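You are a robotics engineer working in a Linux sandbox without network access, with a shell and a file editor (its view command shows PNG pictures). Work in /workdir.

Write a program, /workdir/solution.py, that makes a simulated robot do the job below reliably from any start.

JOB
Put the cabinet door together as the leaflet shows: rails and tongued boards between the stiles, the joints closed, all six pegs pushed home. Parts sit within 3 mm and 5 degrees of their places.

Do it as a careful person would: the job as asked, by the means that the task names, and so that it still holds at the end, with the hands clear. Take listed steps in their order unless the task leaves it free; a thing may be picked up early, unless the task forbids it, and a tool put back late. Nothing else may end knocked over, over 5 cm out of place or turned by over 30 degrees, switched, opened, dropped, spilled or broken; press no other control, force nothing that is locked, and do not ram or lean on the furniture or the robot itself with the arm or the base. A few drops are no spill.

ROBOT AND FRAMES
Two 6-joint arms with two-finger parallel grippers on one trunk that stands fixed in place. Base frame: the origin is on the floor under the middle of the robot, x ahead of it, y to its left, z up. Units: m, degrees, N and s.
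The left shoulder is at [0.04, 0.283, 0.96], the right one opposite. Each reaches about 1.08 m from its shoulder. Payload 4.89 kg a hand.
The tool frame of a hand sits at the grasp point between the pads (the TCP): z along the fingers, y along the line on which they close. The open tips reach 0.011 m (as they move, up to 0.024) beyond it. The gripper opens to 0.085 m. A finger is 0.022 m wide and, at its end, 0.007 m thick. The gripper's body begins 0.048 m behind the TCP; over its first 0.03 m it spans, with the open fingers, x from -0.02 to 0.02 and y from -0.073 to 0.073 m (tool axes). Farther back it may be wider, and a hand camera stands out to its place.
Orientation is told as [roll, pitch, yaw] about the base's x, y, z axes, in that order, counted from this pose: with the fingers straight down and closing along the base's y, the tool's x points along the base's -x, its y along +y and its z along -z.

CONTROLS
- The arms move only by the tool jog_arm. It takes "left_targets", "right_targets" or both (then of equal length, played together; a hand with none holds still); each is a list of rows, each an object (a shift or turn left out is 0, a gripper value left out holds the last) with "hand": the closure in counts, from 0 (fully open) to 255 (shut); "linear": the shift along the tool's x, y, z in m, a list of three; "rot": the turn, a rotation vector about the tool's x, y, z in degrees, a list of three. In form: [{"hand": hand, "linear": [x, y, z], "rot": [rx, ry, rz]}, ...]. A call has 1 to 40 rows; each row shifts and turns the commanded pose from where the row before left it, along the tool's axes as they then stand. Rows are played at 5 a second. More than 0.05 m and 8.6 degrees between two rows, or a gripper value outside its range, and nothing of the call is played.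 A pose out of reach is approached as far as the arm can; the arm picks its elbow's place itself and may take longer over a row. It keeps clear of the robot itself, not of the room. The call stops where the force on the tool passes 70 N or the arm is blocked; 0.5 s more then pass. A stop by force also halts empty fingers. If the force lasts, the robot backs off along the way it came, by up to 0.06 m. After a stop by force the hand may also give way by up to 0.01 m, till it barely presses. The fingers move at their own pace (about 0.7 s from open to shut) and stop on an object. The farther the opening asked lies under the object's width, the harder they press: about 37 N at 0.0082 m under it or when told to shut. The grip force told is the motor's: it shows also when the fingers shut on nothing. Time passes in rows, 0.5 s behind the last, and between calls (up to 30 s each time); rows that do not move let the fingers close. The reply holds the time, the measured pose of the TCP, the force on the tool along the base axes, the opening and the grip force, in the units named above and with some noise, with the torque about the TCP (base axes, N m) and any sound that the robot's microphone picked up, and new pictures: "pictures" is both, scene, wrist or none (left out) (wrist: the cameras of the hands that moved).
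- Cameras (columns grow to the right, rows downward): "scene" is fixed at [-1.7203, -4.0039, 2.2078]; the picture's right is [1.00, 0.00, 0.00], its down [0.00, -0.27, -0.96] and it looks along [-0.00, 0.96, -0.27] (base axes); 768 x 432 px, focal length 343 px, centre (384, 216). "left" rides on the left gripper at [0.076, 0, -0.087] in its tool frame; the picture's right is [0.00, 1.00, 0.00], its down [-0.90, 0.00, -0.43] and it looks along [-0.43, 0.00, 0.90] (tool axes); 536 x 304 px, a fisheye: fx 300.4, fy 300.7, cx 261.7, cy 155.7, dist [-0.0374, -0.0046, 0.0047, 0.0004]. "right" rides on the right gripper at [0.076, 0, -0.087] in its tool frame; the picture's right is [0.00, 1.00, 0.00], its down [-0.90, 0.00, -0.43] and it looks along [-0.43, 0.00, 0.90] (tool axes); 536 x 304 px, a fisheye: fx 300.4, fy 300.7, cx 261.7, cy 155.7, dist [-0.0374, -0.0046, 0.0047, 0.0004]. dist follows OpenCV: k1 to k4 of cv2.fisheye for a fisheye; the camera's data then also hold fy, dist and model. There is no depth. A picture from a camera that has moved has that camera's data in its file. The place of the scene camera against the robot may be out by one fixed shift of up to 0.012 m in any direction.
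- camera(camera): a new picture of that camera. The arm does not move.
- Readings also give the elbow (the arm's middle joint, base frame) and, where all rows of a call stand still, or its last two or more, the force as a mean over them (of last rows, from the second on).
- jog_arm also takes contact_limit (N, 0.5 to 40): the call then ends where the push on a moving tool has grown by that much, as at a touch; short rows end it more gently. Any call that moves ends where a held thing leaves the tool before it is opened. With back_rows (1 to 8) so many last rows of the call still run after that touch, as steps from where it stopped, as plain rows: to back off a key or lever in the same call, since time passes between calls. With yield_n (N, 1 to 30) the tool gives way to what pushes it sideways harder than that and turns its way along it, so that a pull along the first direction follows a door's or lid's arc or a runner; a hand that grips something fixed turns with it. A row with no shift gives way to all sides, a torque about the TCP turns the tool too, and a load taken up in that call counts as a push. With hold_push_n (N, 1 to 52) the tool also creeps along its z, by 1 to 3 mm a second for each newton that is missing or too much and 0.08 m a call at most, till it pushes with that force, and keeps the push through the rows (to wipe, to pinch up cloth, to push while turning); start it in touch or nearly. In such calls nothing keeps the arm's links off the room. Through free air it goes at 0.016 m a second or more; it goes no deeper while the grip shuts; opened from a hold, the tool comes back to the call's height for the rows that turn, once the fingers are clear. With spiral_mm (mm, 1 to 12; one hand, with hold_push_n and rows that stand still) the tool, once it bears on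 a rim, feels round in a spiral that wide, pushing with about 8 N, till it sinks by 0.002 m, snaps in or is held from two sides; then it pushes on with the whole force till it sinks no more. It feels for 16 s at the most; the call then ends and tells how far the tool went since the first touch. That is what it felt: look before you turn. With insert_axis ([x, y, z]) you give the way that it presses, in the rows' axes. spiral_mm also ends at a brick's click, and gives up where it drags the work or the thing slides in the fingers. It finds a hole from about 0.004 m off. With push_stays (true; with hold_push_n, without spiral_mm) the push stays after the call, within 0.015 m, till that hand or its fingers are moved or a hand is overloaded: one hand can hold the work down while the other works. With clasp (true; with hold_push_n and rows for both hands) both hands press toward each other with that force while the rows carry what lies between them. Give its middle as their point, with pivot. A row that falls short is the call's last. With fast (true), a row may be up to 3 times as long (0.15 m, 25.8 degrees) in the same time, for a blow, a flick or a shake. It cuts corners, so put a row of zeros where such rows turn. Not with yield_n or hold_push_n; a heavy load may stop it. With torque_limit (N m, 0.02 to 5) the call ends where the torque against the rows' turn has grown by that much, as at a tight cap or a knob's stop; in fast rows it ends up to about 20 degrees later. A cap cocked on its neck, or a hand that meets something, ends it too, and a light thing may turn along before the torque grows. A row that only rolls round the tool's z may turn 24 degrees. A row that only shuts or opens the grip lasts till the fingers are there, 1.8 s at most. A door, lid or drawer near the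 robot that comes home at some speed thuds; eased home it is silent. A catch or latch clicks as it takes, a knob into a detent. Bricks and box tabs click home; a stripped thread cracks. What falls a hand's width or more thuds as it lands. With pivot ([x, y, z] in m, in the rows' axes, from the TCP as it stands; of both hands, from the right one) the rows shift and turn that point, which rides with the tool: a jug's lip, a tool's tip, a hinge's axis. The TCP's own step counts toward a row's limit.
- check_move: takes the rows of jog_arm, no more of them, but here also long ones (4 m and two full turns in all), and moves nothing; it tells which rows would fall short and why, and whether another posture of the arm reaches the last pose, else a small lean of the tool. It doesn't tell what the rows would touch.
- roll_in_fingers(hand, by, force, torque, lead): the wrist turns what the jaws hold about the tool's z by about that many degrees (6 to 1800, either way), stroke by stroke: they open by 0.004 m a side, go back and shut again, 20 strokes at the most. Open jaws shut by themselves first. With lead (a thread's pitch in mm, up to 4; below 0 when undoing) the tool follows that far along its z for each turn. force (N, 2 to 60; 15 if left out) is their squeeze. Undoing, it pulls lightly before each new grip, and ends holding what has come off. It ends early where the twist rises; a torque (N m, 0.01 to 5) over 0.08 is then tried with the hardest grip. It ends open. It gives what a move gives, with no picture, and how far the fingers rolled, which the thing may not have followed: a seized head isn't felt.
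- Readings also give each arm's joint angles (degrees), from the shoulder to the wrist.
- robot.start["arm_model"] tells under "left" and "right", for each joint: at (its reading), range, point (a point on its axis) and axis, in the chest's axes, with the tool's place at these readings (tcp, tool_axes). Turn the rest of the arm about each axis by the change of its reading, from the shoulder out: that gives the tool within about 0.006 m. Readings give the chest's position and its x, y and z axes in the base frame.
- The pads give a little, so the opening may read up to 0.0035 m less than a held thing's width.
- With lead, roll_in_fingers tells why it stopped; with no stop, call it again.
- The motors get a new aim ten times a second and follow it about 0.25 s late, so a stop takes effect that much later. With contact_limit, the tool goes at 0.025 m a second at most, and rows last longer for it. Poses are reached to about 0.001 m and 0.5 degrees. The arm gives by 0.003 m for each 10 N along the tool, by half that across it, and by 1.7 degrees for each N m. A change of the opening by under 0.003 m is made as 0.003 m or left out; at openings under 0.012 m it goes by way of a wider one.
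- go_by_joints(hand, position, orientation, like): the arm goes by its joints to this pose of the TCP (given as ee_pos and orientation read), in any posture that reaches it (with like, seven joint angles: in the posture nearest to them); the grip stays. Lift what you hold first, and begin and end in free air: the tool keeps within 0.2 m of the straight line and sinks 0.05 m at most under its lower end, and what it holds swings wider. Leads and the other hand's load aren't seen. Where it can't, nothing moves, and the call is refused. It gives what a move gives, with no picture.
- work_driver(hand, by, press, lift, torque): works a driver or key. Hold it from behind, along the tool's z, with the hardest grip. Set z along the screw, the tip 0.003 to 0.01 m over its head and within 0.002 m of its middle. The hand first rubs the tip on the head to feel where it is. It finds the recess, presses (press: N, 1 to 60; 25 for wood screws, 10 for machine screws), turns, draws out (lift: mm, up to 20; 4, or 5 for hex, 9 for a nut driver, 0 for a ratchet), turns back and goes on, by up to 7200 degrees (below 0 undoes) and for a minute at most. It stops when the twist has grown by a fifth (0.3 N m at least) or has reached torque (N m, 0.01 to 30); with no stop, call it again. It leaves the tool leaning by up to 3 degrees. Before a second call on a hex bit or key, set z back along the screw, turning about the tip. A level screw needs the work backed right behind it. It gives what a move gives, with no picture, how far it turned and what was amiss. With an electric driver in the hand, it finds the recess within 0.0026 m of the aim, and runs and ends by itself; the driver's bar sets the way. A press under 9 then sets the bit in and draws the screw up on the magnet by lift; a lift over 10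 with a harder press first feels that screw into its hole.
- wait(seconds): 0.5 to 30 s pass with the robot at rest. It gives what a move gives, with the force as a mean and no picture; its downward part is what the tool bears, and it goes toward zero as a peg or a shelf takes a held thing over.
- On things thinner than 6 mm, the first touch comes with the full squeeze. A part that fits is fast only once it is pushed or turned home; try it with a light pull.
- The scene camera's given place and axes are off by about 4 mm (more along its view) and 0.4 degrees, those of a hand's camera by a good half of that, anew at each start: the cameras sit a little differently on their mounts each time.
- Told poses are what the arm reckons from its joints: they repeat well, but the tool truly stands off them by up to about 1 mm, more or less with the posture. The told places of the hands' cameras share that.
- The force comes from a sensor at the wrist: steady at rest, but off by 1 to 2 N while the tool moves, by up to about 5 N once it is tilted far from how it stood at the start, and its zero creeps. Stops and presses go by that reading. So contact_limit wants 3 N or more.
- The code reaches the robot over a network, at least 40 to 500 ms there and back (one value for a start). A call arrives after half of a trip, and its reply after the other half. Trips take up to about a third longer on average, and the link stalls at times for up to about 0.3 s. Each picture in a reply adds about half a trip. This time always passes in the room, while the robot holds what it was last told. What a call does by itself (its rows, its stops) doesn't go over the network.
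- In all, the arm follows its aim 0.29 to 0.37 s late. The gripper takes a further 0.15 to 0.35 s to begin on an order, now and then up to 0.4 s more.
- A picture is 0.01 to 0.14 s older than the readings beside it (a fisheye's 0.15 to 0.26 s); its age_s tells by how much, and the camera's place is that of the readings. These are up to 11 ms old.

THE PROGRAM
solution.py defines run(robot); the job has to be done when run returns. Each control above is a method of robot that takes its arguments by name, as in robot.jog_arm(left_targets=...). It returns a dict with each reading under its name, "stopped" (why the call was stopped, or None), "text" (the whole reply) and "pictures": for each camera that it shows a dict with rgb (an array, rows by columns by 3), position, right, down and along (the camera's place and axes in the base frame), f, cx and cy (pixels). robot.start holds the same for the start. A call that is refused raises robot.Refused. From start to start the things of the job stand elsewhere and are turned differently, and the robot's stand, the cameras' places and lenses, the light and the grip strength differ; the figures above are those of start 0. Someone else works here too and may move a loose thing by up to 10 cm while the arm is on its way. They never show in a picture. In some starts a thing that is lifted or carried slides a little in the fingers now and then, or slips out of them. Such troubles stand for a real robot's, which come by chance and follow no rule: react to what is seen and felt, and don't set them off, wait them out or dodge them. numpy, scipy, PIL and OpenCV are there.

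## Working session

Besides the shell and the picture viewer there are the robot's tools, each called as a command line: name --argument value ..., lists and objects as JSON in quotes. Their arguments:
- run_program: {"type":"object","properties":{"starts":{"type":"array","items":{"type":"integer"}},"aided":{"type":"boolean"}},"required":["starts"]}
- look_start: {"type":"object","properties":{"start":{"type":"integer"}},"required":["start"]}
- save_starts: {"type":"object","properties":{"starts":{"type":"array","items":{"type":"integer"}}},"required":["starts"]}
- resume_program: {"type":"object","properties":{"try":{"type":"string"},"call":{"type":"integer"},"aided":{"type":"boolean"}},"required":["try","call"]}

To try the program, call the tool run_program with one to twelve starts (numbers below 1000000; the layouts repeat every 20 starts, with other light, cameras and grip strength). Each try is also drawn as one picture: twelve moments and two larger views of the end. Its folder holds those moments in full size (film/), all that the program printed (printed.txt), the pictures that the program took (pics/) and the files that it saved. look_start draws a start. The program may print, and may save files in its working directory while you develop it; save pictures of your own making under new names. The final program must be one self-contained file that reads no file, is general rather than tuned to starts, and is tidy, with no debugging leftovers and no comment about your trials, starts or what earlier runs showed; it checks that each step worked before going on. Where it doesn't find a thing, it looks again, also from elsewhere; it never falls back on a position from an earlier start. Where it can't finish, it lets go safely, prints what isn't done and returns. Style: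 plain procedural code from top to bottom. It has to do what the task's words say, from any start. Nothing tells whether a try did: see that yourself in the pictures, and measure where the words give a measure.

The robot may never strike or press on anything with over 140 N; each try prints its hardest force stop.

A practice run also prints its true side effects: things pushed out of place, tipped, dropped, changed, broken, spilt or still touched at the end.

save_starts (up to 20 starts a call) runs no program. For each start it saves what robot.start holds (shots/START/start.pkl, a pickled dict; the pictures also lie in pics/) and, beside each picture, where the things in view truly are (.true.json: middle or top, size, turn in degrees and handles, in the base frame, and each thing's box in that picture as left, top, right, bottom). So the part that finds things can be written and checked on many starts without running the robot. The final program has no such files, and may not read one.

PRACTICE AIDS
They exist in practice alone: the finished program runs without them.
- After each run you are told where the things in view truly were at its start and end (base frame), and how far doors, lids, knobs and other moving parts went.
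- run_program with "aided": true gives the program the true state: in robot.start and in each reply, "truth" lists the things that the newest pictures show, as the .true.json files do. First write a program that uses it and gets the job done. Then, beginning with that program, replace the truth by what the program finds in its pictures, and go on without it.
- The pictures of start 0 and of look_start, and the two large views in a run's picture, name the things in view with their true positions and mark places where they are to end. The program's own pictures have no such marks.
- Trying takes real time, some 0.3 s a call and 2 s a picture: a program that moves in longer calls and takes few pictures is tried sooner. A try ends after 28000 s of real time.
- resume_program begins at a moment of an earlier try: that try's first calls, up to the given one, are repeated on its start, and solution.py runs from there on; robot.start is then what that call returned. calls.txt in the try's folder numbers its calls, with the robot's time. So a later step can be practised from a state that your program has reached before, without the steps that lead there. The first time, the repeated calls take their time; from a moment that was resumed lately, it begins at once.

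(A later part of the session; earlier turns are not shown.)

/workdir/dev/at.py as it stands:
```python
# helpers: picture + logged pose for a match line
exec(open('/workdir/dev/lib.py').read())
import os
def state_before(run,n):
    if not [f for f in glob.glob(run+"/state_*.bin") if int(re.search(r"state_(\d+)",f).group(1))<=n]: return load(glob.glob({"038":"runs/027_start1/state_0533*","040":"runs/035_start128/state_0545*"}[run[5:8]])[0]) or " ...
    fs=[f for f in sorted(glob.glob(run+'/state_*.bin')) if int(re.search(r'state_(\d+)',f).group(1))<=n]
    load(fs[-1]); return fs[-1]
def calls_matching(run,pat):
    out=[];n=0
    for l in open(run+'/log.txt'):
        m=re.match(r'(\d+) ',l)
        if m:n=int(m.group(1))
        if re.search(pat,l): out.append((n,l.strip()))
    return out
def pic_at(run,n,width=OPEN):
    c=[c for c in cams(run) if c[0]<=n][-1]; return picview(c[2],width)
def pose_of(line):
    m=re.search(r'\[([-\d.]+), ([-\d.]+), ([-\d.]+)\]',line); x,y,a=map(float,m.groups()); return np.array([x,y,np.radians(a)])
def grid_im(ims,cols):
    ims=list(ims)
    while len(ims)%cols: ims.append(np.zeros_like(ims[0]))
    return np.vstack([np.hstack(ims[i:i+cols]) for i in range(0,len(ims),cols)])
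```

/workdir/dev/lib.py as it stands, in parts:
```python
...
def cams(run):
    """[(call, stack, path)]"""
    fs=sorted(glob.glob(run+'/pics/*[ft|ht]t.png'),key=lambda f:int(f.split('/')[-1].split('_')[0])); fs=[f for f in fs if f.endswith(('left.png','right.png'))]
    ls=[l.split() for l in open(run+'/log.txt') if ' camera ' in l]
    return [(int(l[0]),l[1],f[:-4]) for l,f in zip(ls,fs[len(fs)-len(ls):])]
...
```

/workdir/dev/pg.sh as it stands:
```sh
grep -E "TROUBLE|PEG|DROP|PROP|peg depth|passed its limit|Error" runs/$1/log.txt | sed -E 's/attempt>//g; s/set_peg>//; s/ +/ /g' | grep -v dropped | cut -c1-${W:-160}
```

```bash
cd /workdir; for r in 102 111 105 116 119 110; do echo == $r; W=125 dev/pg.sh 046_start$r | grep -v "peg depth" | grep -v "^DROP [a-z ]*\[" | uniq -c | sed 's/^ *1 //' | head -14; done; python3 - <<'E'
exec(open('/workdir/dev/at.py').read())
run='runs/046_start105'
cs=[c for c in cams(run) if 'views_around' in c[1]][:3]
cv2.imwrite('/tmp/a.png',grid_im([cv2.imread(c[2]+'.png')[::-1,::-1] for c in cs],2))
E
```

```text
== 102
 PROP knobbed stile [ 0.742 -0.282 243.634 19.543 0.517 1.616] 0.89 [([0.741, -0.282, 0.784], -116.0, 2)] cpu 12
 PROP rail [ 0.825 0.128 155.763] 0.85 [([0.738, 0.024, 0.751], -89.0, 0), ([0.741, -0.124, 0.751], -89.0, 0), ([0.824, 0.129
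 PROP board [ 0.746 -0.349 -3.895] 1.00 [([0.746, -0.349, 0.749], -94.0, 0), ([0.91, -0.345, 0.749], 120.0, 0)] cpu 3
 PROP board [ 0.805 -0.215 2.634 14.944 13.979 -0.263] 0.88 [([0.737, -0.221, 0.749], -90.0, 0), ([0.808, -0.215, 0.763], -87
== 111
 PROP knobbed stile [ 0.734 -0.271 240.248 15.053 -4.719 2.048] 0.97 [([0.733, -0.27, 0.779], -120.0, 5)] cpu 12
 !! TROUBLE lay_down>travel>follow>follow the board slipped out of the fingers
 PROP board [ 0.902 -0.255 4.035] 1.00 [([0.902, -0.256, 0.749], -86.0, 0)] cpu 3
 PROP board [ 0.757 -0.277 171.885] 0.90 [([0.756, -0.278, 0.749], -98.0, 0), ([0.743, -0.105, 0.749], -89.0, 0)] cpu 3
 PROP board [ 0.772 -0.395 -1.839] 1.00 [([0.771, -0.396, 0.749], -92.0, 0)] cpu 3
== 105
 PROP plain stile None 0.00 [([0.804, -0.081, 0.784], -16.0, 87)] cpu 11
 !! TROUBLE assemble>find_lost a plain stile is not to be found
 PROP plain stile None 0.00 [([0.804, -0.081, 0.784], -16.0, 87)] cpu 10
 !! TROUBLE assemble>find_lost a plain stile is not to be found
 PROP plain stile None 0.00 [([0.804, -0.081, 0.784], -16.0, 87)] cpu 10
 !! TROUBLE assemble>find_lost a plain stile is not to be found
 PROP plain stile None 0.00 [([0.804, -0.081, 0.784], -16.0, 87)] cpu 9
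 !! TROUBLE assemble>find_lost a plain stile is not to be found
 PROP plain stile None 0.00 [([0.804, -0.081, 0.784], -16.0, 87)] cpu 11
 !! TROUBLE assemble>find_lost a plain stile is not to be found
 PROP plain stile None 0.00 [([0.804, -0.081, 0.784], -16.0, 87)] cpu 10
 !! TROUBLE assemble>find_lost a plain stile is not to be found
 PROP plain stile None 0.00 [([0.804, -0.081, 0.784], -16.0, 87)] cpu 11
 !! TROUBLE assemble>find_lost a plain stile is not to be found
== 116
 PROP plain stile [ 0.829 -0.104 249.701] 1.00 [([0.829, -0.104, 0.751], 70.0, 0)] cpu 11
 PROP knobbed stile [ 0.745 -0.188 110.196 19.653 -0.627 1.707] 0.99 [([0.745, -0.187, 0.784], 110.0, 2)] cpu 10
 PROP rail [ 0.894 0.196 13.509] 0.99 [([0.736, 0.063, 0.751], -91.0, 0), ([0.894, 0.197, 0.751], -77.0, 0)] cpu 4
 PROP rail [ 0.824 0.016 18.815] 0.93 [([0.733, -0.085, 0.751], -91.0, 0), ([0.823, 0.016, 0.751], -71.0, 0)] cpu 4
 PROP board [ 0.792 -0.283 6.726] 1.00 [([0.792, -0.283, 0.749], -83.0, 0)] cpu 3
== 119
 PROP plain stile [ 0.655 0.081 6.987 6.758 -10.04 -1.601] 0.96 [([0.652, 0.081, 0.758], -173.0, 10)] cpu 11
 PROP knobbed stile [ 0.758 -0.172 250.469 11.793 -3.661 1.308] 0.97 [([0.757, -0.17, 0.776], -109.0, 4)] cpu 9
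 PROP rail [ 0.857 0.269 176.626] 0.93 [([0.739, 0.136, 0.751], -90.0, 0), ([0.856, 0.269, 0.751], -93.0, 0)] cpu 4
 PROP rail [ 0.836 0.058 10.738] 0.96 [([0.739, -0.013, 0.751], -90.0, 0), ([0.835, 0.059, 0.751], -79.0, 0)] cpu 4
 PROP board [ 0.75 -0.249 -1.034] 1.00 [([0.749, -0.248, 0.749], -91.0, 0)] cpu 3
 PROP board [ 0.827 -0.157 2.056 15.736 14.243 0.127] 1.00 [([0.74, -0.11, 0.749], -91.0, 0), ([0.829, -0.157, 0.764], -88.0,
== 110
 PROP knobbed stile None 0.00 [([0.69, -0.263, 0.778], -142.0, 15)] cpu 11
 !! TROUBLE assemble>find_lost a knobbed stile is not to be found
 PROP knobbed stile None 0.00 [([0.69, -0.263, 0.778], -142.0, 15)] cpu 9
 !! TROUBLE assemble>find_lost a knobbed stile is not to be found
 PROP knobbed stile None 0.00 [([0.69, -0.263, 0.778], -142.0, 15)] cpu 9
 !! TROUBLE assemble>find_lost a knobbed stile is not to be found
 PROP knobbed stile [ 0.696 -0.265 217.606 14.51 6.252 13.323] 0.91 [([0.69, -0.263, 0.778], -142.0, 15)] cpu 8
 !! TROUBLE lay_down>travel>follow>follow the rail slipped out of the fingers
 PROP rail [ 0.859 0.085 177.519 8.594 -8.586 0.676] 0.88 [([0.734, 0.082, 0.751], -90.0, 0), ([0.86, 0.084, 0.76], -92.0, 9)
 !! TROUBLE carry>grip>grip>close_in the fingers landed on something
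 PROP rail [ 0.831 0.154 153.479] 0.93 [([0.734, 0.082, 0.751], -90.0, 0), ([0.831, 0.153, 0.751], 63.0, 0)] cpu 4
 PROP rail [ 0.861 0.158 170.165] 0.96 [([0.737, 0.081, 0.751], -91.0, 0), ([0.862, 0.157, 0.751], -100.0, 0)] cpu 4
 PROP board [ 0.766 -0.293 0.037] 1.00 [([0.766, -0.293, 0.749], -90.0, 0)] cpu 3
 PROP board [ 0.832 -0.156 -4.89 9.518 9.067 -2.602] 0.98 [([0.833, -0.156, 0.76], -95.0, 10), ([0.734, -0.108, 0.749], -90.0
```

View /tmp/a.png

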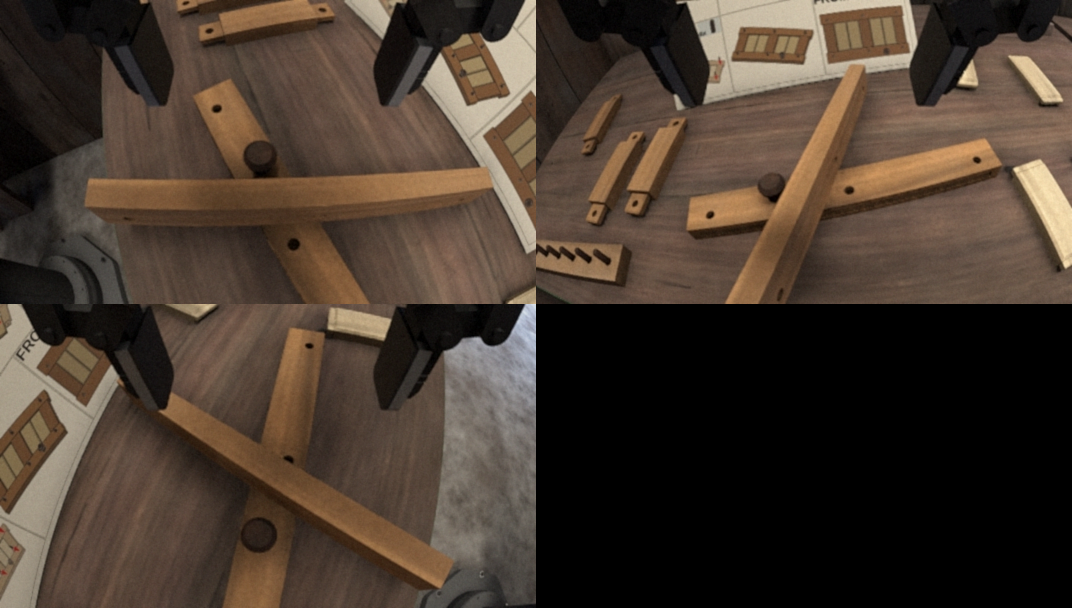

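```bash
cd /workdir && ls && wc -l src/*.py && cat dev/build.py && ls runs | tail -30
```

```text
dev
pics
runs
shots
solution.py
src
start0
  242 src/00_head.py
  232 src/10_arm.py
  215 src/20_vision.py
  102 src/30_route.py
  204 src/40_find.py
  256 src/50_handle.py
  366 src/60_fit.py
  155 src/70_pegs.py
  146 src/80_stray.py
   99 src/90_run.py
 2017 total
import sys,glob,base64,re
# build.py final | dev [experiment.py] [state.bin]
src=''.join(open(f).read() for f in sorted(glob.glob('/workdir/src/*.py')))
if sys.argv[1]!='final':
    src+=open('/workdir/dev/wrap.py').read()
    for a in sys.argv[2:]:
        if a.endswith('.py'): src+='\n'+open(a).read()
        else: src+=f"\n_BLOB={base64.b64encode(open(a,'rb').read())!r}\n_AT={int(re.search(r'state_([0-9]+)',a).group(1))}\n"
compile(src,'solution.py','exec')
open('/workdir/solution.py','w').write(src)
print(len(src.splitlines()),'lines')
035_start126
035_start128
036_start128
037_start1
038_start1
039_start128
040_start128
041_start128
042_start103
042_start117
042_start128
043_start103
043_start117
043_start128
044_start100
044_start102
044_start104
044_start107
044_start109
044_start111
045_start102
045_start105
045_start108
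045_start116
046_start102
046_start105
046_start110
046_start111
046_start116
046_start119
```

```bash
cd /workdir && cat src/00_head.py src/10_arm.py
```

```text
"""Assembles the cabinet door: stile, three rails, four boards, knobbed stile, six pegs.

The hand cameras find the parts by fitting their known outlines to the pictures. The door
is built flat at the bench's near edge: one hand backs it up while the other presses.

A part's pose is (x, y, yaw) on the bench, followed by (lift, pitch, roll) if it has fallen on
to other parts. Its own x runs along its length, and the groove of a stile faces its own +y.
A pose of a tool is a 4 x 4 frame. Units: m, radians and N.
"""
import contextlib
import functools
import itertools
from dataclasses import dataclass, replace
from types import SimpleNamespace

import cv2
import numpy as np
from scipy.ndimage import gaussian_filter1d, map_coordinates
from scipy.spatial.transform import Rotation

UP = np.array([0.0, 0.0, 1.0])
DEGREE = np.pi / 180
HANDS = ("left", "right")
SIDE = {"left": 1, "right": -1}
OTHER = {"left": "right", "right": "left"}

# Length, width and height of the parts, and their details.
SIZE = {
    "plain stile": (0.352, 0.044, 0.022),
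    "knobbed stile": (0.352, 0.044, 0.022),
    "peg block": (0.228, 0.048, 0.020),
    "rail": (0.180, 0.044, 0.022),
    "board": (0.136, 0.051, 0.0155),
    "peg": (0.036, 0.010, 0.010),
    "crosswise peg": (0.010, 0.036, 0.010),
}
COUNT = {"plain stile": 1, "knobbed stile": 1, "peg block": 1, "rail": 3, "board": 4}
JOINTS = (-0.148, 0.0, 0.148)
HOLE_Y, HOLE_RADIUS = 0.006, 0.0053
KNOB = (0.074, -0.003, 0.045)
SHOULDER, TENON_HOLE, TENON_WIDTH, TENON_TOP, TENON_TIP = 0.060, 0.076, 0.030, 0.0155, 0.0135
SLOTS = (-0.095, -0.057, -0.019, 0.019, 0.057, 0.095)
PEG_LENGTH, PEG_WIDTH, PEG_TOP_IN_BLOCK = *SIZE["peg"][:2], 0.046

# What the program knows at the moment; filled in by run().
S = SimpleNamespace()


class Trouble(Exception):
    """A step did not work out."""


@dataclass(eq=False)
class Part:
    """A loose part, or the plain stile with all that has been joined to it.

    A fallen part may lie on top of others. offset is the pose in the door's frame of a part
    that has entered the door but is not yet home.
    """
    kind: str
    pose: np.ndarray
    boxes: list
    points: np.ndarray
    normals: np.ndarray
    lost: bool = False
    fallen: bool = False
    offset: np.ndarray = None


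# ---------------------------------------------------------------- geometry

def wrap(angle, period=2 * np.pi):
    return (angle + period / 2) % period - period / 2


def unit(vectors):
    return vectors / np.linalg.norm(vectors, axis=-1, keepdims=True)


def heading(angle):
    return np.stack([np.cos(angle), np.sin(angle), 0 * angle], -1)


def bearing(vector):
    return np.arctan2(vector[..., 1], vector[..., 0])


def turn(angle):
    c, s = np.cos(angle), np.sin(angle)
    return np.array([[c, -s, 0], [s, c, 0], [0, 0, 1.0]])


def placement(pose):
    """The origin and the axes of a part in this pose."""
    if len(pose) == 3:
        return np.array([pose[0], pose[1], S.bench]), turn(pose[2])
    x, y, yaw, lift, pitch, roll = pose
    return np.array([x, y, S.bench + lift]), Rotation.from_euler("xyz", [roll, pitch, yaw]).as_matrix()


def to_world(pose, points):
    """Points of a part in the base frame."""
    origin, axes = placement(pose)
    return np.asarray(points, float) @ axes.T + origin


def to_local(pose, points):
    origin, axes = placement(pose)
    return (np.asarray(points, float) - origin) @ axes


def compose(pose, offset):
    x, y, _ = to_world(pose, [offset[0], offset[1], 0])
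    return np.array([x, y, pose[2] + offset[2]])


def relative(pose, other):
    x, y, _ = to_local(pose[:3], [other[0], other[1], 0])
    return np.array([x, y, wrap(other[2] - pose[2])])


def centre_of(part):
    return to_world(part.pose[:3], [0, 0, 0])


def propped(part):
    return len(part.pose) > 3


def box_corners(box):
    return np.array(list(itertools.product(*zip(*box))))


def box_points(box, spacing):
    ticks = [np.linspace(low, high, int(np.ceil((high - low) / spacing)) + 1) for low, high in zip(*box)]
    return np.stack(np.meshgrid(*ticks), -1).reshape(-1, 3)


def grown(box, along, across):
    return tuple(np.add(corner, [sign * along, sign * across, 0]) for corner, sign in zip(box, (-1, 1)))


def corners_of(part):
    return to_world(part.pose, np.concatenate([box_corners(box) for box in part.boxes]))


def covered(parts, points):
    """Which points lie, seen from above, on one of these parts."""
    inside = np.zeros(np.shape(points)[:-1], bool)
    for part in parts:
        local = to_local(part.pose, points)[..., :2]
        for low, high in part.boxes:
            inside |= ((local > low[:2]) & (local < high[:2])).all(-1)
    return inside


# ---------------------------------------------------------------- parts

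def post(x, y, radius, height):
    return (x - radius, y - radius, 0), (x + radius, y + radius, height)


def boxes_of(kind):
    """The solid of a part as boxes (low corner, high corner) in its own frame."""
    length, width, height = SIZE[kind]
    if kind in ("rail", "board"):
        end = TENON_WIDTH if kind == "rail" else width
        return [((-SHOULDER, -width / 2, 0), (SHOULDER, width / 2, height)),
                ((-length / 2, -end / 2, 0), (length / 2, end / 2, TENON_TIP))]
    boxes = [((-length / 2, -width / 2, 0), (length / 2, width / 2, height))]
    if kind == "knobbed stile":
        boxes.append(post(KNOB[0], KNOB[1], 0.014, 0.048))
    if kind == "peg block":
        boxes += [post(x, 0, 0.006, PEG_TOP_IN_BLOCK) for x in SLOTS]
    return boxes


def holes_of(kind):
    if kind.endswith("stile"):
        return np.array([(x, HOLE_Y, SIZE[kind][2]) for x in JOINTS])
    if kind == "rail":
        return np.array([(x, 0, TENON_TOP) for x in (-TENON_HOLE, TENON_HOLE)])
    return np.zeros((0, 3))


def outline_of(kind):
    """Points on the top edges of a part, and at each the direction from light to dark."""
    length, width, height = SIZE[kind]
    x, y, t = length / 2, width / 2, TENON_WIDTH / 2
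    if kind == "rail":
        lines = [((SHOULDER, y), (-SHOULDER, y), height), ((x, -t), (x, t), TENON_TIP),
                 ((x, t), (SHOULDER, t), TENON_TOP), ((SHOULDER, -t), (x, -t), TENON_TOP),
                 ((SHOULDER, t), (SHOULDER, y), height), ((SHOULDER, -y), (SHOULDER, -t), height)]
    elif kind == "board":
        lines = [((SHOULDER, y), (-SHOULDER, y), height), ((x, -y), (x, y), TENON_TIP)]
    else:
        lines = [((x, y), (-x, y), height), ((x, -y), (x, y), height)]
    points, normals = [], []
    for (a, b, z), sign in itertools.product(lines, (1, -1)):
        a, b = sign * np.array(a), sign * np.array(b)
        span = np.linalg.norm(b - a)
        along = (b - a) / span
        for s in np.linspace(0.0025, span - 0.0025, max(2, int(span / (0.004 if span > 0.06 else 0.002)))):
            points.append([*(a + along * s), z])
            normals.append([along[1], -along[0], 0])
    for hole, angle in itertools.product(holes_of(kind), np.arange(16) * np.pi / 8):
        points.append(hole + HOLE_RADIUS * heading(angle))
        normals.append(-heading(angle))
    return np.array(points), np.array(normals)


def new_part(kind, pose):
    return Part(kind, np.array(pose, float), boxes_of(kind), *outline_of(kind))


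def parts_of(kind):
    return [part for part in S.parts if part.kind == kind]


def parts_but(*others):
    return [part for part in S.parts if part not in others]


def known_parts(without=None):
    return [part for part in S.parts if not part.lost and part is not without]


def move_along():
    """A part that has entered the door goes where the door goes."""
    for part in S.parts:
        if part.offset is not None:
            part.pose, part.lost = compose(S.door.pose, part.offset), S.door.lost


def exposed(part, others):
    """Which points of a part's outline lie neither on nor right beside the others. A hole in its top always shows."""
    points = to_world(part.pose, part.points)
    dark = to_world(part.pose, part.points + 0.0045 * part.normals)
    holes = covered([part], dark) & (part.points[:, 2] > TENON_TOP + 0.001)
    return holes | ~(covered(others, points) | covered(others, dark))


# ---------------------------------------------------------------- arms

FINGERS_DOWN = np.diag([-1.0, 1.0, -1.0])
ARM_BASE = {hand: np.array([0.06, 0.42 * SIDE[hand], 0.96]) for hand in HANDS}
CAMERA = np.array([0.076, 0, -0.087])
OPEN, SHUT = 0.0853, 0.0
OPENINGS = (0, 0.0089, 0.0111, 0.0181, 0.032, 0.045, 0.0522, 0.0583, 0.0684, 0.0724, 0.0853)
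CLOSURES = (255, 230, 220, 200, 160, 120, 100, 80, 50, 40, 0)
FINGER_HALF = 0.011
LANDING_ERROR = np.diag([0.0003] * 3 + [0.15 * DEGREE] * 3) ** 2


def finger_reach(width):
    """How far the finger tips stand beyond the TCP at an opening."""
    return np.interp(width, [0.018, 0.032, 0.044, 0.052, 0.068, 0.085], [0.024, 0.0233, 0.0219, 0.0206, 0.0168, 0.011])


def finger_boxes(width):
    """The fingers and their links as boxes in the tool frame."""
    tip, half, boxes = finger_reach(width), width / 2, []
    for low, high in (((-FINGER_HALF, half, tip - 0.015), (FINGER_HALF, half + 0.008, tip)),
                      ((-FINGER_HALF, half, tip - 0.038), (FINGER_HALF, half + 0.015, tip - 0.015)),
                      ((-0.018, half - 0.006, tip - 0.06), (0.018, half + 0.031, tip - 0.038)),
                      ((-0.02, half - 0.006, -0.078), (0.02, half + 0.032, tip - 0.052))):
        boxes += [(low, high), ((low[0], -high[1], low[2]), (high[0], -low[1], high[2]))]
    return boxes


@functools.lru_cache
def hand_points(width):
    """Points all over the fingers, the gripper's body and the camera."""
    body = [((-0.02, -0.036, -0.078), (0.02, 0.036, -0.046)), ((-0.045, -0.065, -0.24), (0.045, 0.065, -0.078)),
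            ((0.04, -0.025, -0.125), (0.098, 0.025, -0.074))]
    return np.concatenate([box_points(box, 0.012) for box in finger_boxes(width)] + [box_points(box, 0.024) for box in body])


def make_frame(position, axes):
    frame = np.eye(4)
    frame[:3, :3], frame[:3, 3] = axes, position
    return frame


def part_frame(pose):
    return make_frame(*placement(pose))


def tool_frame(position, yaw, ahead=0.0, aside=0.0):
    """A pose of the tool whose fingers lean away from its camera (ahead) and to its left (aside)."""
    return make_frame(position, turn(yaw) @ Rotation.from_rotvec([aside, -ahead, 0]).as_matrix() @ FINGERS_DOWN)


def leaning_frame(yaw, lean, toward):
    """A pose of the tool at the origin whose fingers lean toward a bearing."""
    return tool_frame(np.zeros(3), yaw, lean * np.cos(toward - yaw), lean * np.sin(toward - yaw))


def tip_pose(point, yaw, lean, toward):
    """The pose of the tool at which the lowest spot of the shut finger tips is at this point."""
    frame = leaning_frame(yaw, lean, toward)
    points = transform(frame, hand_points(SHUT))
    return shifted(frame, point - points[points[:, 2] < points[:, 2].min() + 0.001].mean(0))


def shifted(frames, shift):
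    frames = np.array(frames)
    frames[..., :3, 3] += shift
    return frames


def transform(frames, points):
    return points @ np.swapaxes(frames[..., :3, :3], -1, -2) + frames[..., None, :3, 3]


def posture(hand, frames):
    """The arm's bearing, its stretch, the height of its first wrist joint and the roll of its last."""
    wrist = frames[..., :3, 3] - 0.242 * frames[..., :3, 2] - ARM_BASE[hand]
    swing = bearing(wrist) + SIDE[hand] * np.arcsin(0.134 / np.maximum(np.linalg.norm(wrist[..., :2], axis=-1), 0.134))
    link = unit(np.cross(frames[..., :3, 2], heading(swing + np.pi / 2)))
    wrist = wrist - 0.1 * link
    stretch = np.hypot(np.sum(wrist * heading(swing), -1), wrist[..., 2])
    roll = np.arctan2(np.sum(link * frames[..., :3, 1], -1), -np.sum(link * frames[..., :3, 0], -1))
    return swing, stretch, wrist[..., 2] + ARM_BASE[hand][2], roll


def slack(hand, frames):
    """How far the arm stays from its limits at these poses; below 0 is out of reach."""
    _, stretch, height, roll = posture(hand, frames)
    return np.min([0.808 - stretch, stretch - 0.22, height - S.bench - 0.115, 0.2 * (165 * DEGREE - np.abs(roll))], axis=0)


def arm_balls(hand, frame):
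    """Balls (x, y, z, radius) that fill an arm whose tool is at this pose."""
    swing, stretch, height, _ = posture(hand, frame)
    base, inward, (x, _, z, tcp) = ARM_BASE[hand], -SIDE[hand] * heading(swing + np.pi / 2), frame[:3].T
    rise = np.arcsin(np.clip((height - base[2]) / stretch, -1, 1))
    bend = np.arccos(np.clip((0.425 ** 2 + stretch ** 2 - 0.392 ** 2) / (2 * 0.425 * stretch), -1, 1))
    wrist, elbow = (base + length * (np.cos(angle) * heading(swing) + np.sin(angle) * UP)
                    for length, angle in ((stretch, rise), (0.425, rise + bend)))
    links = [(base + 0.138 * inward, elbow + 0.138 * inward, 0.088), (elbow + 0.138 * inward, elbow, 0.07),
             (elbow, wrist, 0.06), (wrist, wrist + 0.134 * inward, 0.053), (wrist + 0.134 * inward, tcp - 0.242 * z, 0.056),
             (tcp - 0.242 * z, tcp - 0.05 * z, 0.054), (tcp - 0.1 * z, tcp - 0.1 * z + 0.076 * x, 0.025)]
    return np.concatenate([np.linspace([*a, radius], [*b, radius], 10) for a, b, radius in links])


def arm_gap(hand, frames, other_frames):
    """The least room between the two arms, each at any of its poses."""
    a, b = (np.concatenate([arm_balls(h, frame) for frame in poses]) for h, poses in ((hand, frames), (OTHER[hand], other_frames)))
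    return (np.linalg.norm(a[:, None, :3] - b[:, :3], axis=-1) - a[:, None, 3] - b[:, 3]).min()


def tool_numbers(hand, frame):
    """Position, yaw and leans as tool_frame takes them, with the yaw counted as the wrist turns."""
    x, y, z = frame[:3, 2]
    level = np.hypot(x, y) + 1e-12
    lean = np.array([x, y, 0]) / level * np.arctan2(level, -z)
    yaw = bearing(-Rotation.from_rotvec(np.cross(lean, -UP)).apply(frame[:3, 0]))
    swing, _, _, roll = posture(hand, frame)
    return np.array([*frame[:3, 3], swing - roll + wrap(yaw - swing + roll), *(lean @ turn(yaw))[:2]])


def line(hand, start, end, step=0.04):
    """Poses in even steps from after start up to end."""
    a, b = tool_numbers(hand, start), tool_numbers(hand, end)
    count = max(np.linalg.norm((b - a)[:3]) / step, np.linalg.norm((b - a)[3:]) / (7 * DEGREE), 1)
    return [tool_frame(numbers[:3], *numbers[3:]) for numbers in np.linspace(a, b, int(np.ceil(count)) + 1)[1:]]


def tool_pose(hand):
    axes = Rotation.from_euler("xyz", S.reading[hand + "_orientation"], degrees=True).as_matrix() @ FINGERS_DOWN
    return make_frame(S.reading[hand + "_ee_pos"], axes)


def tool_force(hand):
    return np.array(S.reading[hand + "_contact_force"])


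def opening(hand):
    return S.reading[hand + "_gripper_width"]


def take_hold(hand, part, grasp):
    """Notes that the hand holds a part. The grasp is the tool's pose in the part's frame."""
    load = np.concatenate([box_points(grown(box, 0.005, 0.005), 0.011) for box in part.boxes])
    points = np.concatenate([hand_points(SIZE[part.kind][1]), transform(np.linalg.inv(grasp), load)])
    S.held[hand], part.offset = SimpleNamespace(part=part, grasp=grasp, points=points), None


def holds(hand):
    return bool(S.held[hand]) and opening(hand) > SIZE[S.held[hand].part.kind][1] - 0.004


def miss(hand):
    """How far the tool stands from its aim: a shift and a turn."""
    aim, pose = S.aim[hand], tool_pose(hand)
    return np.concatenate([pose[:3, 3] - aim[:3, 3], Rotation.from_matrix(pose[:3, :3] @ aim[:3, :3].T).as_rotvec()])


def reset_aim(hand):
    S.aim[hand] = tool_pose(hand)
    S.doubt[hand] = 20 * LANDING_ERROR, S.aim[hand][:3, 3]


def refine_aim(hand):
    """Rows count from the commanded pose. Averaging the landings in free air tells where that really is."""
    (doubt, place), aim = S.doubt[hand], S.aim[hand]
    lever = np.eye(6)
    lever[:3, 3:] = np.cross(aim[:3, 3] - place, np.eye(3))
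    doubt = lever @ doubt @ lever.T + 0.02 * LANDING_ERROR
    gain = doubt @ np.linalg.inv(doubt + LANDING_ERROR)
    change = gain @ miss(hand)
    S.aim[hand] = make_frame(aim[:3, 3] + change[:3], Rotation.from_rotvec(change[3:]).as_matrix() @ aim[:3, :3])
    S.doubt[hand] = doubt - gain @ doubt, aim[:3, 3]


def move(hand, frames, width=None, **options):
    """Plays the poses as rows, and tells whether the tool got to the last one without a stop."""
    closure = {} if width is None else {"hand": int(round(np.interp(width, OPENINGS, CLOSURES)))}
    for first in range(0, len(frames), 40):
        rows, aim = [], S.aim[hand]
        for frame in frames[first:first + 40]:
            step, aim = np.linalg.inv(aim) @ frame, frame
            rot = Rotation.from_matrix(step[:3, :3]).as_rotvec(degrees=True)
            rows.append({"linear": step[:3, 3].round(7).tolist(), "rot": rot.round(5).tolist(), **closure})
        S.reading = S.robot.jog_arm(**{hand + "_targets": rows}, **options)
        drift = 0.004 + 0.02 * np.linalg.norm((aim - S.aim[hand])[:3, 3])
        S.aim[hand], S.scene = aim, aim[:3, 3] * [1, 1, 0] + S.bench * UP
        if S.reading["stopped"]:
            other_aim = S.aim[OTHER[hand]]
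            for each in HANDS:
                reset_aim(each)
            harmless = "left the tool" in S.reading["stopped"] and (holds(hand) or not S.held[hand])
            return harmless and resume(hand, other_aim, frames[first:], width, **options)
        give, off = np.linalg.norm(tool_force(hand)), miss(hand)
        if np.linalg.norm(off[:3]) > drift + 0.0006 * give or np.linalg.norm(off[3:]) > (2.5 + 0.15 * give) * DEGREE:
            reset_aim(hand)
            return False
    return True


def resume(hand, other_aim, frames, width, **options):
    """Goes on with a move that ended only because empty fingers came off something they had been touching.

    Any stop lets both arms go slack, so the other hand first takes up its push again.
    """
    if np.linalg.norm((other_aim - S.aim[OTHER[hand]])[:3, 3]) > 0.0025:
        go(OTHER[hand], other_aim, 0.004)
    nearest = np.argmin([np.linalg.norm((frame - S.aim[hand])[:3]) for frame in frames])
    return move(hand, line(hand, S.aim[hand], frames[nearest], 0.006) + list(frames[nearest + 1:]), width, **options)


def go(hand, target, step=0.04, width=None, **options):
    """A straight move."""
    return move(hand, line(hand, S.aim[hand], target, step), width, **options)


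def land(hand, frame):
    """Makes up for the error with which the tool has come to a pose in free air."""
    reset_aim(hand)
    if np.linalg.norm((S.aim[hand] - frame)[:3, 3]) > 0.0004:
        go(hand, frame)


def set_fingers(hand, width):
    move(hand, [S.aim[hand]], width)


def touch_down(hand, frame):
    """Lowers the tool gently on to what it should meet near this pose, and tells whether it met it."""
    return not move(hand, line(hand, S.aim[hand], shifted(frame, 0.008 * UP), 0.005)
                    + line(hand, shifted(frame, 0.008 * UP), shifted(frame, -0.009 * UP), 0.0012), contact_limit=4)
```

```bash
cd /workdir && cat src/20_vision.py src/30_route.py
```

```text
# ---------------------------------------------------------------- pictures

# Weights of the colours: wood is lighter than the bench, and yellower, which shows also in the hand's own shadow.
WOOD_LIGHT, WOOD_TINT = np.float32([0.35, 0.85, -0.2]), np.float32([-0.3, 1, -0.7])


def make_view(picture, hand, frame, width):
    """A hand camera's picture with all that the fitting needs."""
    rgb = picture["rgb"].astype(np.float32)
    u, _, v = np.linalg.svd([picture["right"], picture["down"], picture["along"]])
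    view = SimpleNamespace(hand=hand, rgb=rgb, light=cv2.GaussianBlur(np.maximum(rgb @ WOOD_LIGHT, 0), (0, 0), 0.6),
                           told_position=np.array(picture["position"]), told_axes=u @ v, dist=picture["dist"],
                           focal=np.array([picture["f"], picture["fy"]]), centre=np.array([picture["cx"], picture["cy"]]))
    view.tint = np.log(cv2.GaussianBlur(rgb, (0, 0), 1.3) + 12) @ WOOD_TINT
    correct_view(view)
    hidden = np.zeros(rgb.shape[:2], np.uint8)
    for box in finger_boxes(width):
        pixels = project(view, transform(frame, box_corners(box)))
        cv2.fillConvexPoly(hidden, cv2.convexHull(np.round(pixels).astype(np.int32)), 1)
    view.clear = 1 - cv2.dilate(hidden, np.ones((13, 13), np.uint8))
    view.clear[:2] = view.clear[-2:] = view.clear[:, :2] = view.clear[:, -2:] = 0
    return view


def correct_view(view):
    """Applies the measured error of the camera's mount: a shift and a turn in its own axes."""
    mount = S.mount[view.hand]
    view.position = view.told_position + mount[:3] @ view.told_axes
    view.axes = Rotation.from_rotvec(mount[3:]).as_matrix().T @ view.told_axes


def project(view, points):
    local = (points - view.position) @ view.axes.T
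    radius = np.hypot(local[..., 0], local[..., 1]) + 1e-12
    angle = np.minimum(np.arctan2(radius, local[..., 2]), 1.5)
    k, square = view.dist, angle ** 2
    bent = angle * (1 + square * (k[0] + square * (k[1] + square * (k[2] + square * k[3]))))
    return local[..., :2] * (bent / radius)[..., None] * view.focal + view.centre


def sample(image, pixels, order=1):
    return map_coordinates(image, [pixels[..., 1], pixels[..., 0]], order=order, mode="nearest")


def in_sight(view, points, parts=()):
    """Which points are in the picture and hidden neither by the fingers nor by these parts."""
    seen = sample(view.clear, project(view, points), 0) > 0
    for part in parts:
        start = to_local(part.pose, points)
        ray = to_local(part.pose, view.position) - start
        ray[np.abs(ray) < 1e-9] = 1e-9
        for low, high in part.boxes:
            a, b = (np.array(low) - start) / ray, (np.array(high) - start) / ray
            enter, leave = np.minimum(a, b).max(-1), np.maximum(a, b).min(-1)
            seen &= (leave < np.maximum(enter, 0.004)) | (enter > 1)
    return seen


def visible_outline(view, part, others):
    """The points and normals of a part's outline at which a view should show an edge."""
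    near = [p for p in others if p is not part and np.linalg.norm(p.pose[:2] - part.pose[:2]) < 0.4 and not propped(part)]
    points, normals = to_world(part.pose, part.points), part.normals @ placement(part.pose)[1].T
    steep = view.position[2] - S.bench > 0.35 * np.linalg.norm(points - view.position, axis=1)
    keep = steep & in_sight(view, points) & exposed(part, near)
    for out in (-0.003, 0, 0.003):
        keep[keep] = in_sight(view, (points + out * normals)[keep] + 0.0003 * UP, near + [part])
    return points[keep], normals[keep]


def find_edges(view, points, normals, reach):
    """Looks for edges within reach of these outline points.

    Gives how far each edge is off (pixels), how that changes as the point moves,
    and whether an edge was found at all.
    """
    pixels = project(view, points)
    slopes = np.stack([(project(view, points + 1e-5 * axis) - pixels) / 1e-5 for axis in np.eye(3)], -1)
    along = np.einsum("nij,nj->ni", slopes, np.cross(UP, normals))
    across = along[:, ::-1] * [1, -1] / np.linalg.norm(along, axis=1, keepdims=True)
    scale = np.einsum("ni,nij,nj->n", across, slopes, normals)
    across *= np.sign(scale)[:, None]
    limit = np.clip(np.abs(scale) * reach, 1.5, 14)
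    steps = np.arange(-34, 35) * 0.5
    light, tint = (sample(image, pixels[:, None] + steps[:, None] * across[:, None]) for image in (view.light, view.tint))
    light_falls, tint_falls = (-2 * gaussian_filter1d(profile, 1.2, axis=1, order=1) for profile in (light, tint))
    skyline = (np.sum((view.position - points) * normals, 1) < 0.01) & (light.min(1) > 0.15 * light.max(1))
    falls = np.maximum(light_falls, 0) + 6 * skyline[:, None] * tint_falls * (light + 26)
    peaks = (falls >= np.roll(falls, 1, 1)) & (falls > np.roll(falls, -1, 1)) & (np.abs(steps) <= limit[:, None])
    best = np.argmax(falls * peaks * (1 - 0.5 * (steps / limit[:, None]) ** 2), axis=1).clip(1, len(steps) - 2)
    rows = np.arange(len(points))
    before, peak, after = (falls[rows, best + i] for i in (-1, 0, 1))
    offsets = steps[best] + 0.25 * (before - after) / np.minimum(before - 2 * peak + after, -1e-6)
    found = peaks[rows, best] & (peak > (0.038 + 0.017 * skyline) * (light[rows, best] + 26))
    return offsets, np.einsum("ni,nij->nj", across, slopes), found


def fit(views, parts, others=(), calibrate=False, reaches=(0.007, 0.004, 0.002, 0.002)):
    """Moves the parts' poses onto the edges in the pictures.

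    Lift and tilt take more than one view. With calibrate, the errors of the camera mounts are fitted as well.
    """
    columns = np.cumsum([0] + [len(part.pose) for part in parts] + [6, 6])
    damping = [1e5, 1e5, 1e3] + ([1e5, 1e3, 1e2] if len(views) > 1 else [1e12] * 3)
    stiffness = np.concatenate([damping[:len(part.pose)] for part in parts] + [np.full(12, 1e6)])
    for reach in reaches:
        blocks = []
        for view, (i, part) in itertools.product(views, enumerate(parts)):
            points, normals = visible_outline(view, part, [*parts, *others])
            offsets, slopes, found = find_edges(view, points, normals, reach)
            points, offsets, slopes = points[found], offsets[found], slopes[found]
            origin, axes = placement(part.pose)
            rows, turning = np.zeros((len(points), columns[-1])), np.cross(points - origin, slopes)
            effects = [slopes[:, :2], turning[:, 2], slopes[:, 2], turning @ heading(part.pose[2] + np.pi / 2), turning @ axes[:, 0]]
            rows[:, columns[i]:columns[i + 1]] = np.column_stack(effects)[:, :len(part.pose)]
            if calibrate:
                k = columns[len(parts) + HANDS.index(view.hand)]
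                rows[:, k:k + 3] = -slopes @ view.axes.T
                rows[:, k + 3:k + 6] = -np.cross(points - view.position, slopes) @ view.axes.T
            blocks.append((rows, offsets))
        rows, offsets = (np.concatenate(block) for block in zip(*blocks))
        pull, step = np.zeros(columns[-1]), np.zeros(columns[-1])
        if calibrate:
            pull[-12:] = -np.concatenate([S.mount[hand] for hand in HANDS])
        for spread in np.geomspace(reach * 700, 0.4, 5):
            weighted = rows.T / (1 + ((offsets - rows @ step) / spread) ** 2)
            step = np.linalg.solve(weighted @ rows + np.diag(stiffness), weighted @ offsets + stiffness * pull)
        for i, part in enumerate(parts):
            part.pose = part.pose + step[columns[i]:columns[i + 1]]
        if calibrate:
            for hand, change in zip(HANDS, step[-12:].reshape(2, 6)):
                S.mount[hand] = S.mount[hand] + change
            for view in views:
                correct_view(view)


def match(views, part, others):
    """How well the pictures bear out a part's pose, along and across it (0 to 1), and how much of it they show."""
    hits, totals, most = np.zeros(2), np.zeros(2), 0
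    for view in views:
        points, normals = visible_outline(view, part, others)
        offsets, slopes, found = find_edges(view, points, normals, 0.002)
        near = np.abs(offsets) < np.maximum(1.0, 0.0014 * np.abs(np.sum(slopes * normals, 1)))
        way = np.abs(normals @ turn(part.pose[2]))[:, :2] > 0.7
        hits, totals, most = hits + way[found & near].sum(0), totals + way.sum(0), max(most, len(points))
    shares = [hit / total for hit, total in zip(hits, totals) if total >= 8]
    return min(shares, default=0.0), most / len(part.points) * (len(shares) == 2)


def shade(views, part, spots):
    """How bright spots on a part are against its top, or NaN where no view shows them."""
    points = to_world(part.pose, np.reshape(spots, (-1, 3)))
    top = to_world(part.pose, part.points - 0.004 * part.normals)
    shades = np.full(len(points), np.nan)
    for view in sorted(views, key=lambda v: -np.linalg.norm(v.position[:2] - part.pose[:2])):
        shown = top[in_sight(view, top)]
        if len(shown) > 20:
            light = sample(view.light, project(view, points)) / np.median(sample(view.light, project(view, shown)))
            shades = np.where(in_sight(view, points), light, shades)
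    return shades


def plane_grid(centre, half, step, height):
    ticks = np.arange(-half, half, step)
    return np.stack(np.broadcast_arrays(centre[0] + ticks[None], centre[1] + ticks[:, None], S.bench + height), -1)


def rectified(view, image, grid):
    """A picture laid onto a level grid, and how much each cell counts."""
    u, v = np.moveaxis(project(view, grid).astype(np.float32), -1, 0)
    clear = cv2.remap(view.clear, u, v, cv2.INTER_NEAREST)
    distance = np.linalg.norm(grid - view.position, axis=-1)
    weight = cv2.erode(clear, np.ones((5, 5), np.uint8)) * ((view.position[2] - grid[..., 2]) / distance ** 2) ** 4
    return cv2.remap(image, u, v, cv2.INTER_LINEAR, borderMode=cv2.BORDER_REPLICATE), weight.astype(np.float32)


def mosaic(views, grid):
    """The logarithm of the colours on a level grid, or NaN where no view shows it."""
    colours, total = np.zeros(grid.shape), np.zeros(grid.shape[:2])
    for view in views:
        image, weight = rectified(view, np.log(view.rgb + 10), grid)
        colours, total = colours + image * weight[..., None] ** 2, total + weight ** 2
    return colours / np.where(total > 0, total, np.nan)[..., None]


def likely_poses(views, part, centre, radius, count, lift=0.0):
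    """The poses around a place at which the outline of a part best matches the pictures; with a lift, also over other parts."""
    step, size = 0.0025, np.linalg.norm(part.points[:, :2], axis=1).max()
    grid = plane_grid(centre, radius + size, step, SIZE[part.kind][2] - 0.002 + lift)
    slopes, total = np.zeros((2, *grid.shape[:2]), np.float32), np.zeros(grid.shape[:2], np.float32)
    for view in views:
        image, weight = rectified(view, np.log(view.light + 10), grid)
        slope = np.array(np.gradient(cv2.GaussianBlur(image, (0, 0), 0.8))[::-1])
        slopes += weight * slope / np.sqrt((slope ** 2).sum(0) + 0.06 ** 2)
        total += weight
    slopes = [cv2.GaussianBlur(slope / (total + 1e-9), (0, 0), 0.7) for slope in slopes]
    half, lopsided = int(size / step) + 4, abs(part.points[:, 1].mean()) > 0.005
    score, best_yaw = np.full(total.shape, -1, np.float32), np.zeros(total.shape)
    for yaw in np.arange(0, np.pi * (1 + lopsided), 0.006 / size):
        cells = np.round(part.points @ turn(yaw).T / step).astype(int) + half
        likeness = 0
        for axis, slope in enumerate(slopes):
            kernel = np.zeros((2 * half + 1, 2 * half + 1), np.float32)
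            np.add.at(kernel, (cells[:, 1], cells[:, 0]), -(part.normals @ turn(yaw).T)[:, axis] / len(cells))
            likeness = likeness + cv2.filter2D(slope, -1, kernel, borderType=cv2.BORDER_CONSTANT)
        best_yaw[likeness > score] = yaw
        score = np.maximum(score, likeness)
    score[(np.linalg.norm(grid[..., :2] - centre[:2], axis=-1) > radius) | covered([] if lift else known_parts(), grid)] = -1
    poses = []
    while len(poses) < count and score.max() > 0.15:
        cell = np.unravel_index(score.argmax(), score.shape)
        poses.append(np.array([*grid[cell][:2], best_yaw[cell]]))
        score[np.linalg.norm(grid[..., :2] - grid[cell][:2], axis=-1) < 0.02] = -1
    return poses


# ---------------------------------------------------------------- ways through the air

HOVER = 0.075
MAP_CORNER, MAP_SHAPE, TALL = np.array([-0.6, -1.4]), (2200, 2800), 255


def map_cells(points):
    """The cells, a millimetre wide, of the maps of the room."""
    cells = np.clip((points[..., :2] - MAP_CORNER) * 1000, 0, np.array(MAP_SHAPE) - 1).astype(np.int32)
    return cells[..., 0], cells[..., 1]


def paint(room, points, value):
    x, y = map_cells(points)
    cv2.fillConvexPoly(room, cv2.convexHull(np.stack([y, x], -1)), value)


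def height_map(parts):
    """How high (mm) these parts, and the things that don't belong to the job, stand on the bench."""
    heights = S.obstacles.copy()
    solids = [to_world(part.pose, box_corners(grown(box, 0.001, 0.001))) for part in parts for box in part.boxes]
    for corners in sorted(solids, key=lambda solid: solid[:, 2].max()):
        paint(heights, corners, round((corners[:, 2].max() - S.bench) * 1000))
    return heights


def clearance(frames, points, heights):
    """How far the lowest of these points of the tool stays above the things on the bench."""
    world = transform(frames, points)
    return (world[..., 2] - S.bench - heights[map_cells(world)] / 1000).min(-1)


def route(hand, start, end, points, heights, gap=0.025):
    """Poses that lead up, across with a gap over all things, and down; None if there is no such way.

    Where the straight way is barred, the tool makes its turn nearer to its arm.
    """
    middle = (start[:3, 3] + end[:3, 3]) / 2
    inward = [S.hub - middle] + [(home(hand)[:3, 3] - middle) * share for share in (0.3, 0.6)]
    detours = [[make_frame(middle + way * [1, 1, 0], frame[:3, :3]) for frame in (start, end)] for way in inward]
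    for detour in [[]] + detours:
        corners = [start, *detour, end]
        across = np.array([start] + [f for a, b in zip(corners, corners[1:]) for f in line(hand, a, b, 0.015)])
        level = (across[:, 2, 3] - clearance(across, points, heights)).max() + gap
        corners = [start] + [shifted(frame, max(level - frame[2, 3], 0) * UP) for frame in corners] + [end]
        frames = []
        for a, b in zip(corners, corners[1:]):
            if not np.allclose(a, b):
                frames += line(hand, a, b) + [b]
        frames.append(end)
        if level < S.bench + 0.2 and slack(hand, np.array(frames)).min() > min(slack(hand, start), 0) - 0.004:
            return frames
    return None


def home(hand):
    """Where a hand waits, out of the other's way."""
    x, y, _ = ARM_BASE[hand] + turn(S.ahead) @ [0.42, -0.05 * SIDE[hand], 0]
    return tool_frame([x, y, S.bench + 0.26], S.ahead)


def way_to(hand, target):
    stand_back(hand)
    held = S.held[hand]
    points, heights = (held.points, height_map(parts_but(held.part))) if held else (hand_points(OPEN), height_map(S.parts))
    frames = route(hand, S.aim[hand], target, points, heights)
    if frames is None:
        raise Trouble(f"there is no way for the {hand} hand")
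    return frames


def follow(hand, frames, width):
    held = S.held[hand]
    arrived = move(hand, frames, None if held else width)
    if held and not holds(hand):
        raise Trouble(f"the {held.part.kind} slipped out of the fingers")
    if not arrived:
        raise Trouble(f"the {hand} hand did not get through")
    refine_aim(hand)


def travel(hand, target, width=OPEN, alone=True):
    """Takes a hand through the air, with what it holds. The other one goes home first, unless both work together and have room."""
    frames, other = way_to(hand, target), [S.aim[OTHER[hand]]]
    if alone or arm_gap(hand, frames, other) < min(arm_gap(hand, [S.aim[hand]], other), 0.003):
        park(OTHER[hand])
    follow(hand, frames + [target], width)


def stand_back(hand):
    """If the hand stands at the door, it makes up for what it has given way, and then comes off."""
    if S.backing and S.backing.hand == hand:
        frame, clear, S.backing = S.backing.frame, shifted(S.backing.frame, S.backing.retreat), None
        move(hand, line(hand, S.aim[hand], frame, 0.003) + [frame, frame, clear, clear]
             + line(hand, clear, shifted(clear, HOVER * UP), 0.025))


def park(hand):
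    if np.linalg.norm((S.aim[hand] - home(hand))[:3, 3]) > 0.03:
        follow(hand, way_to(hand, home(hand)), OPEN)
```

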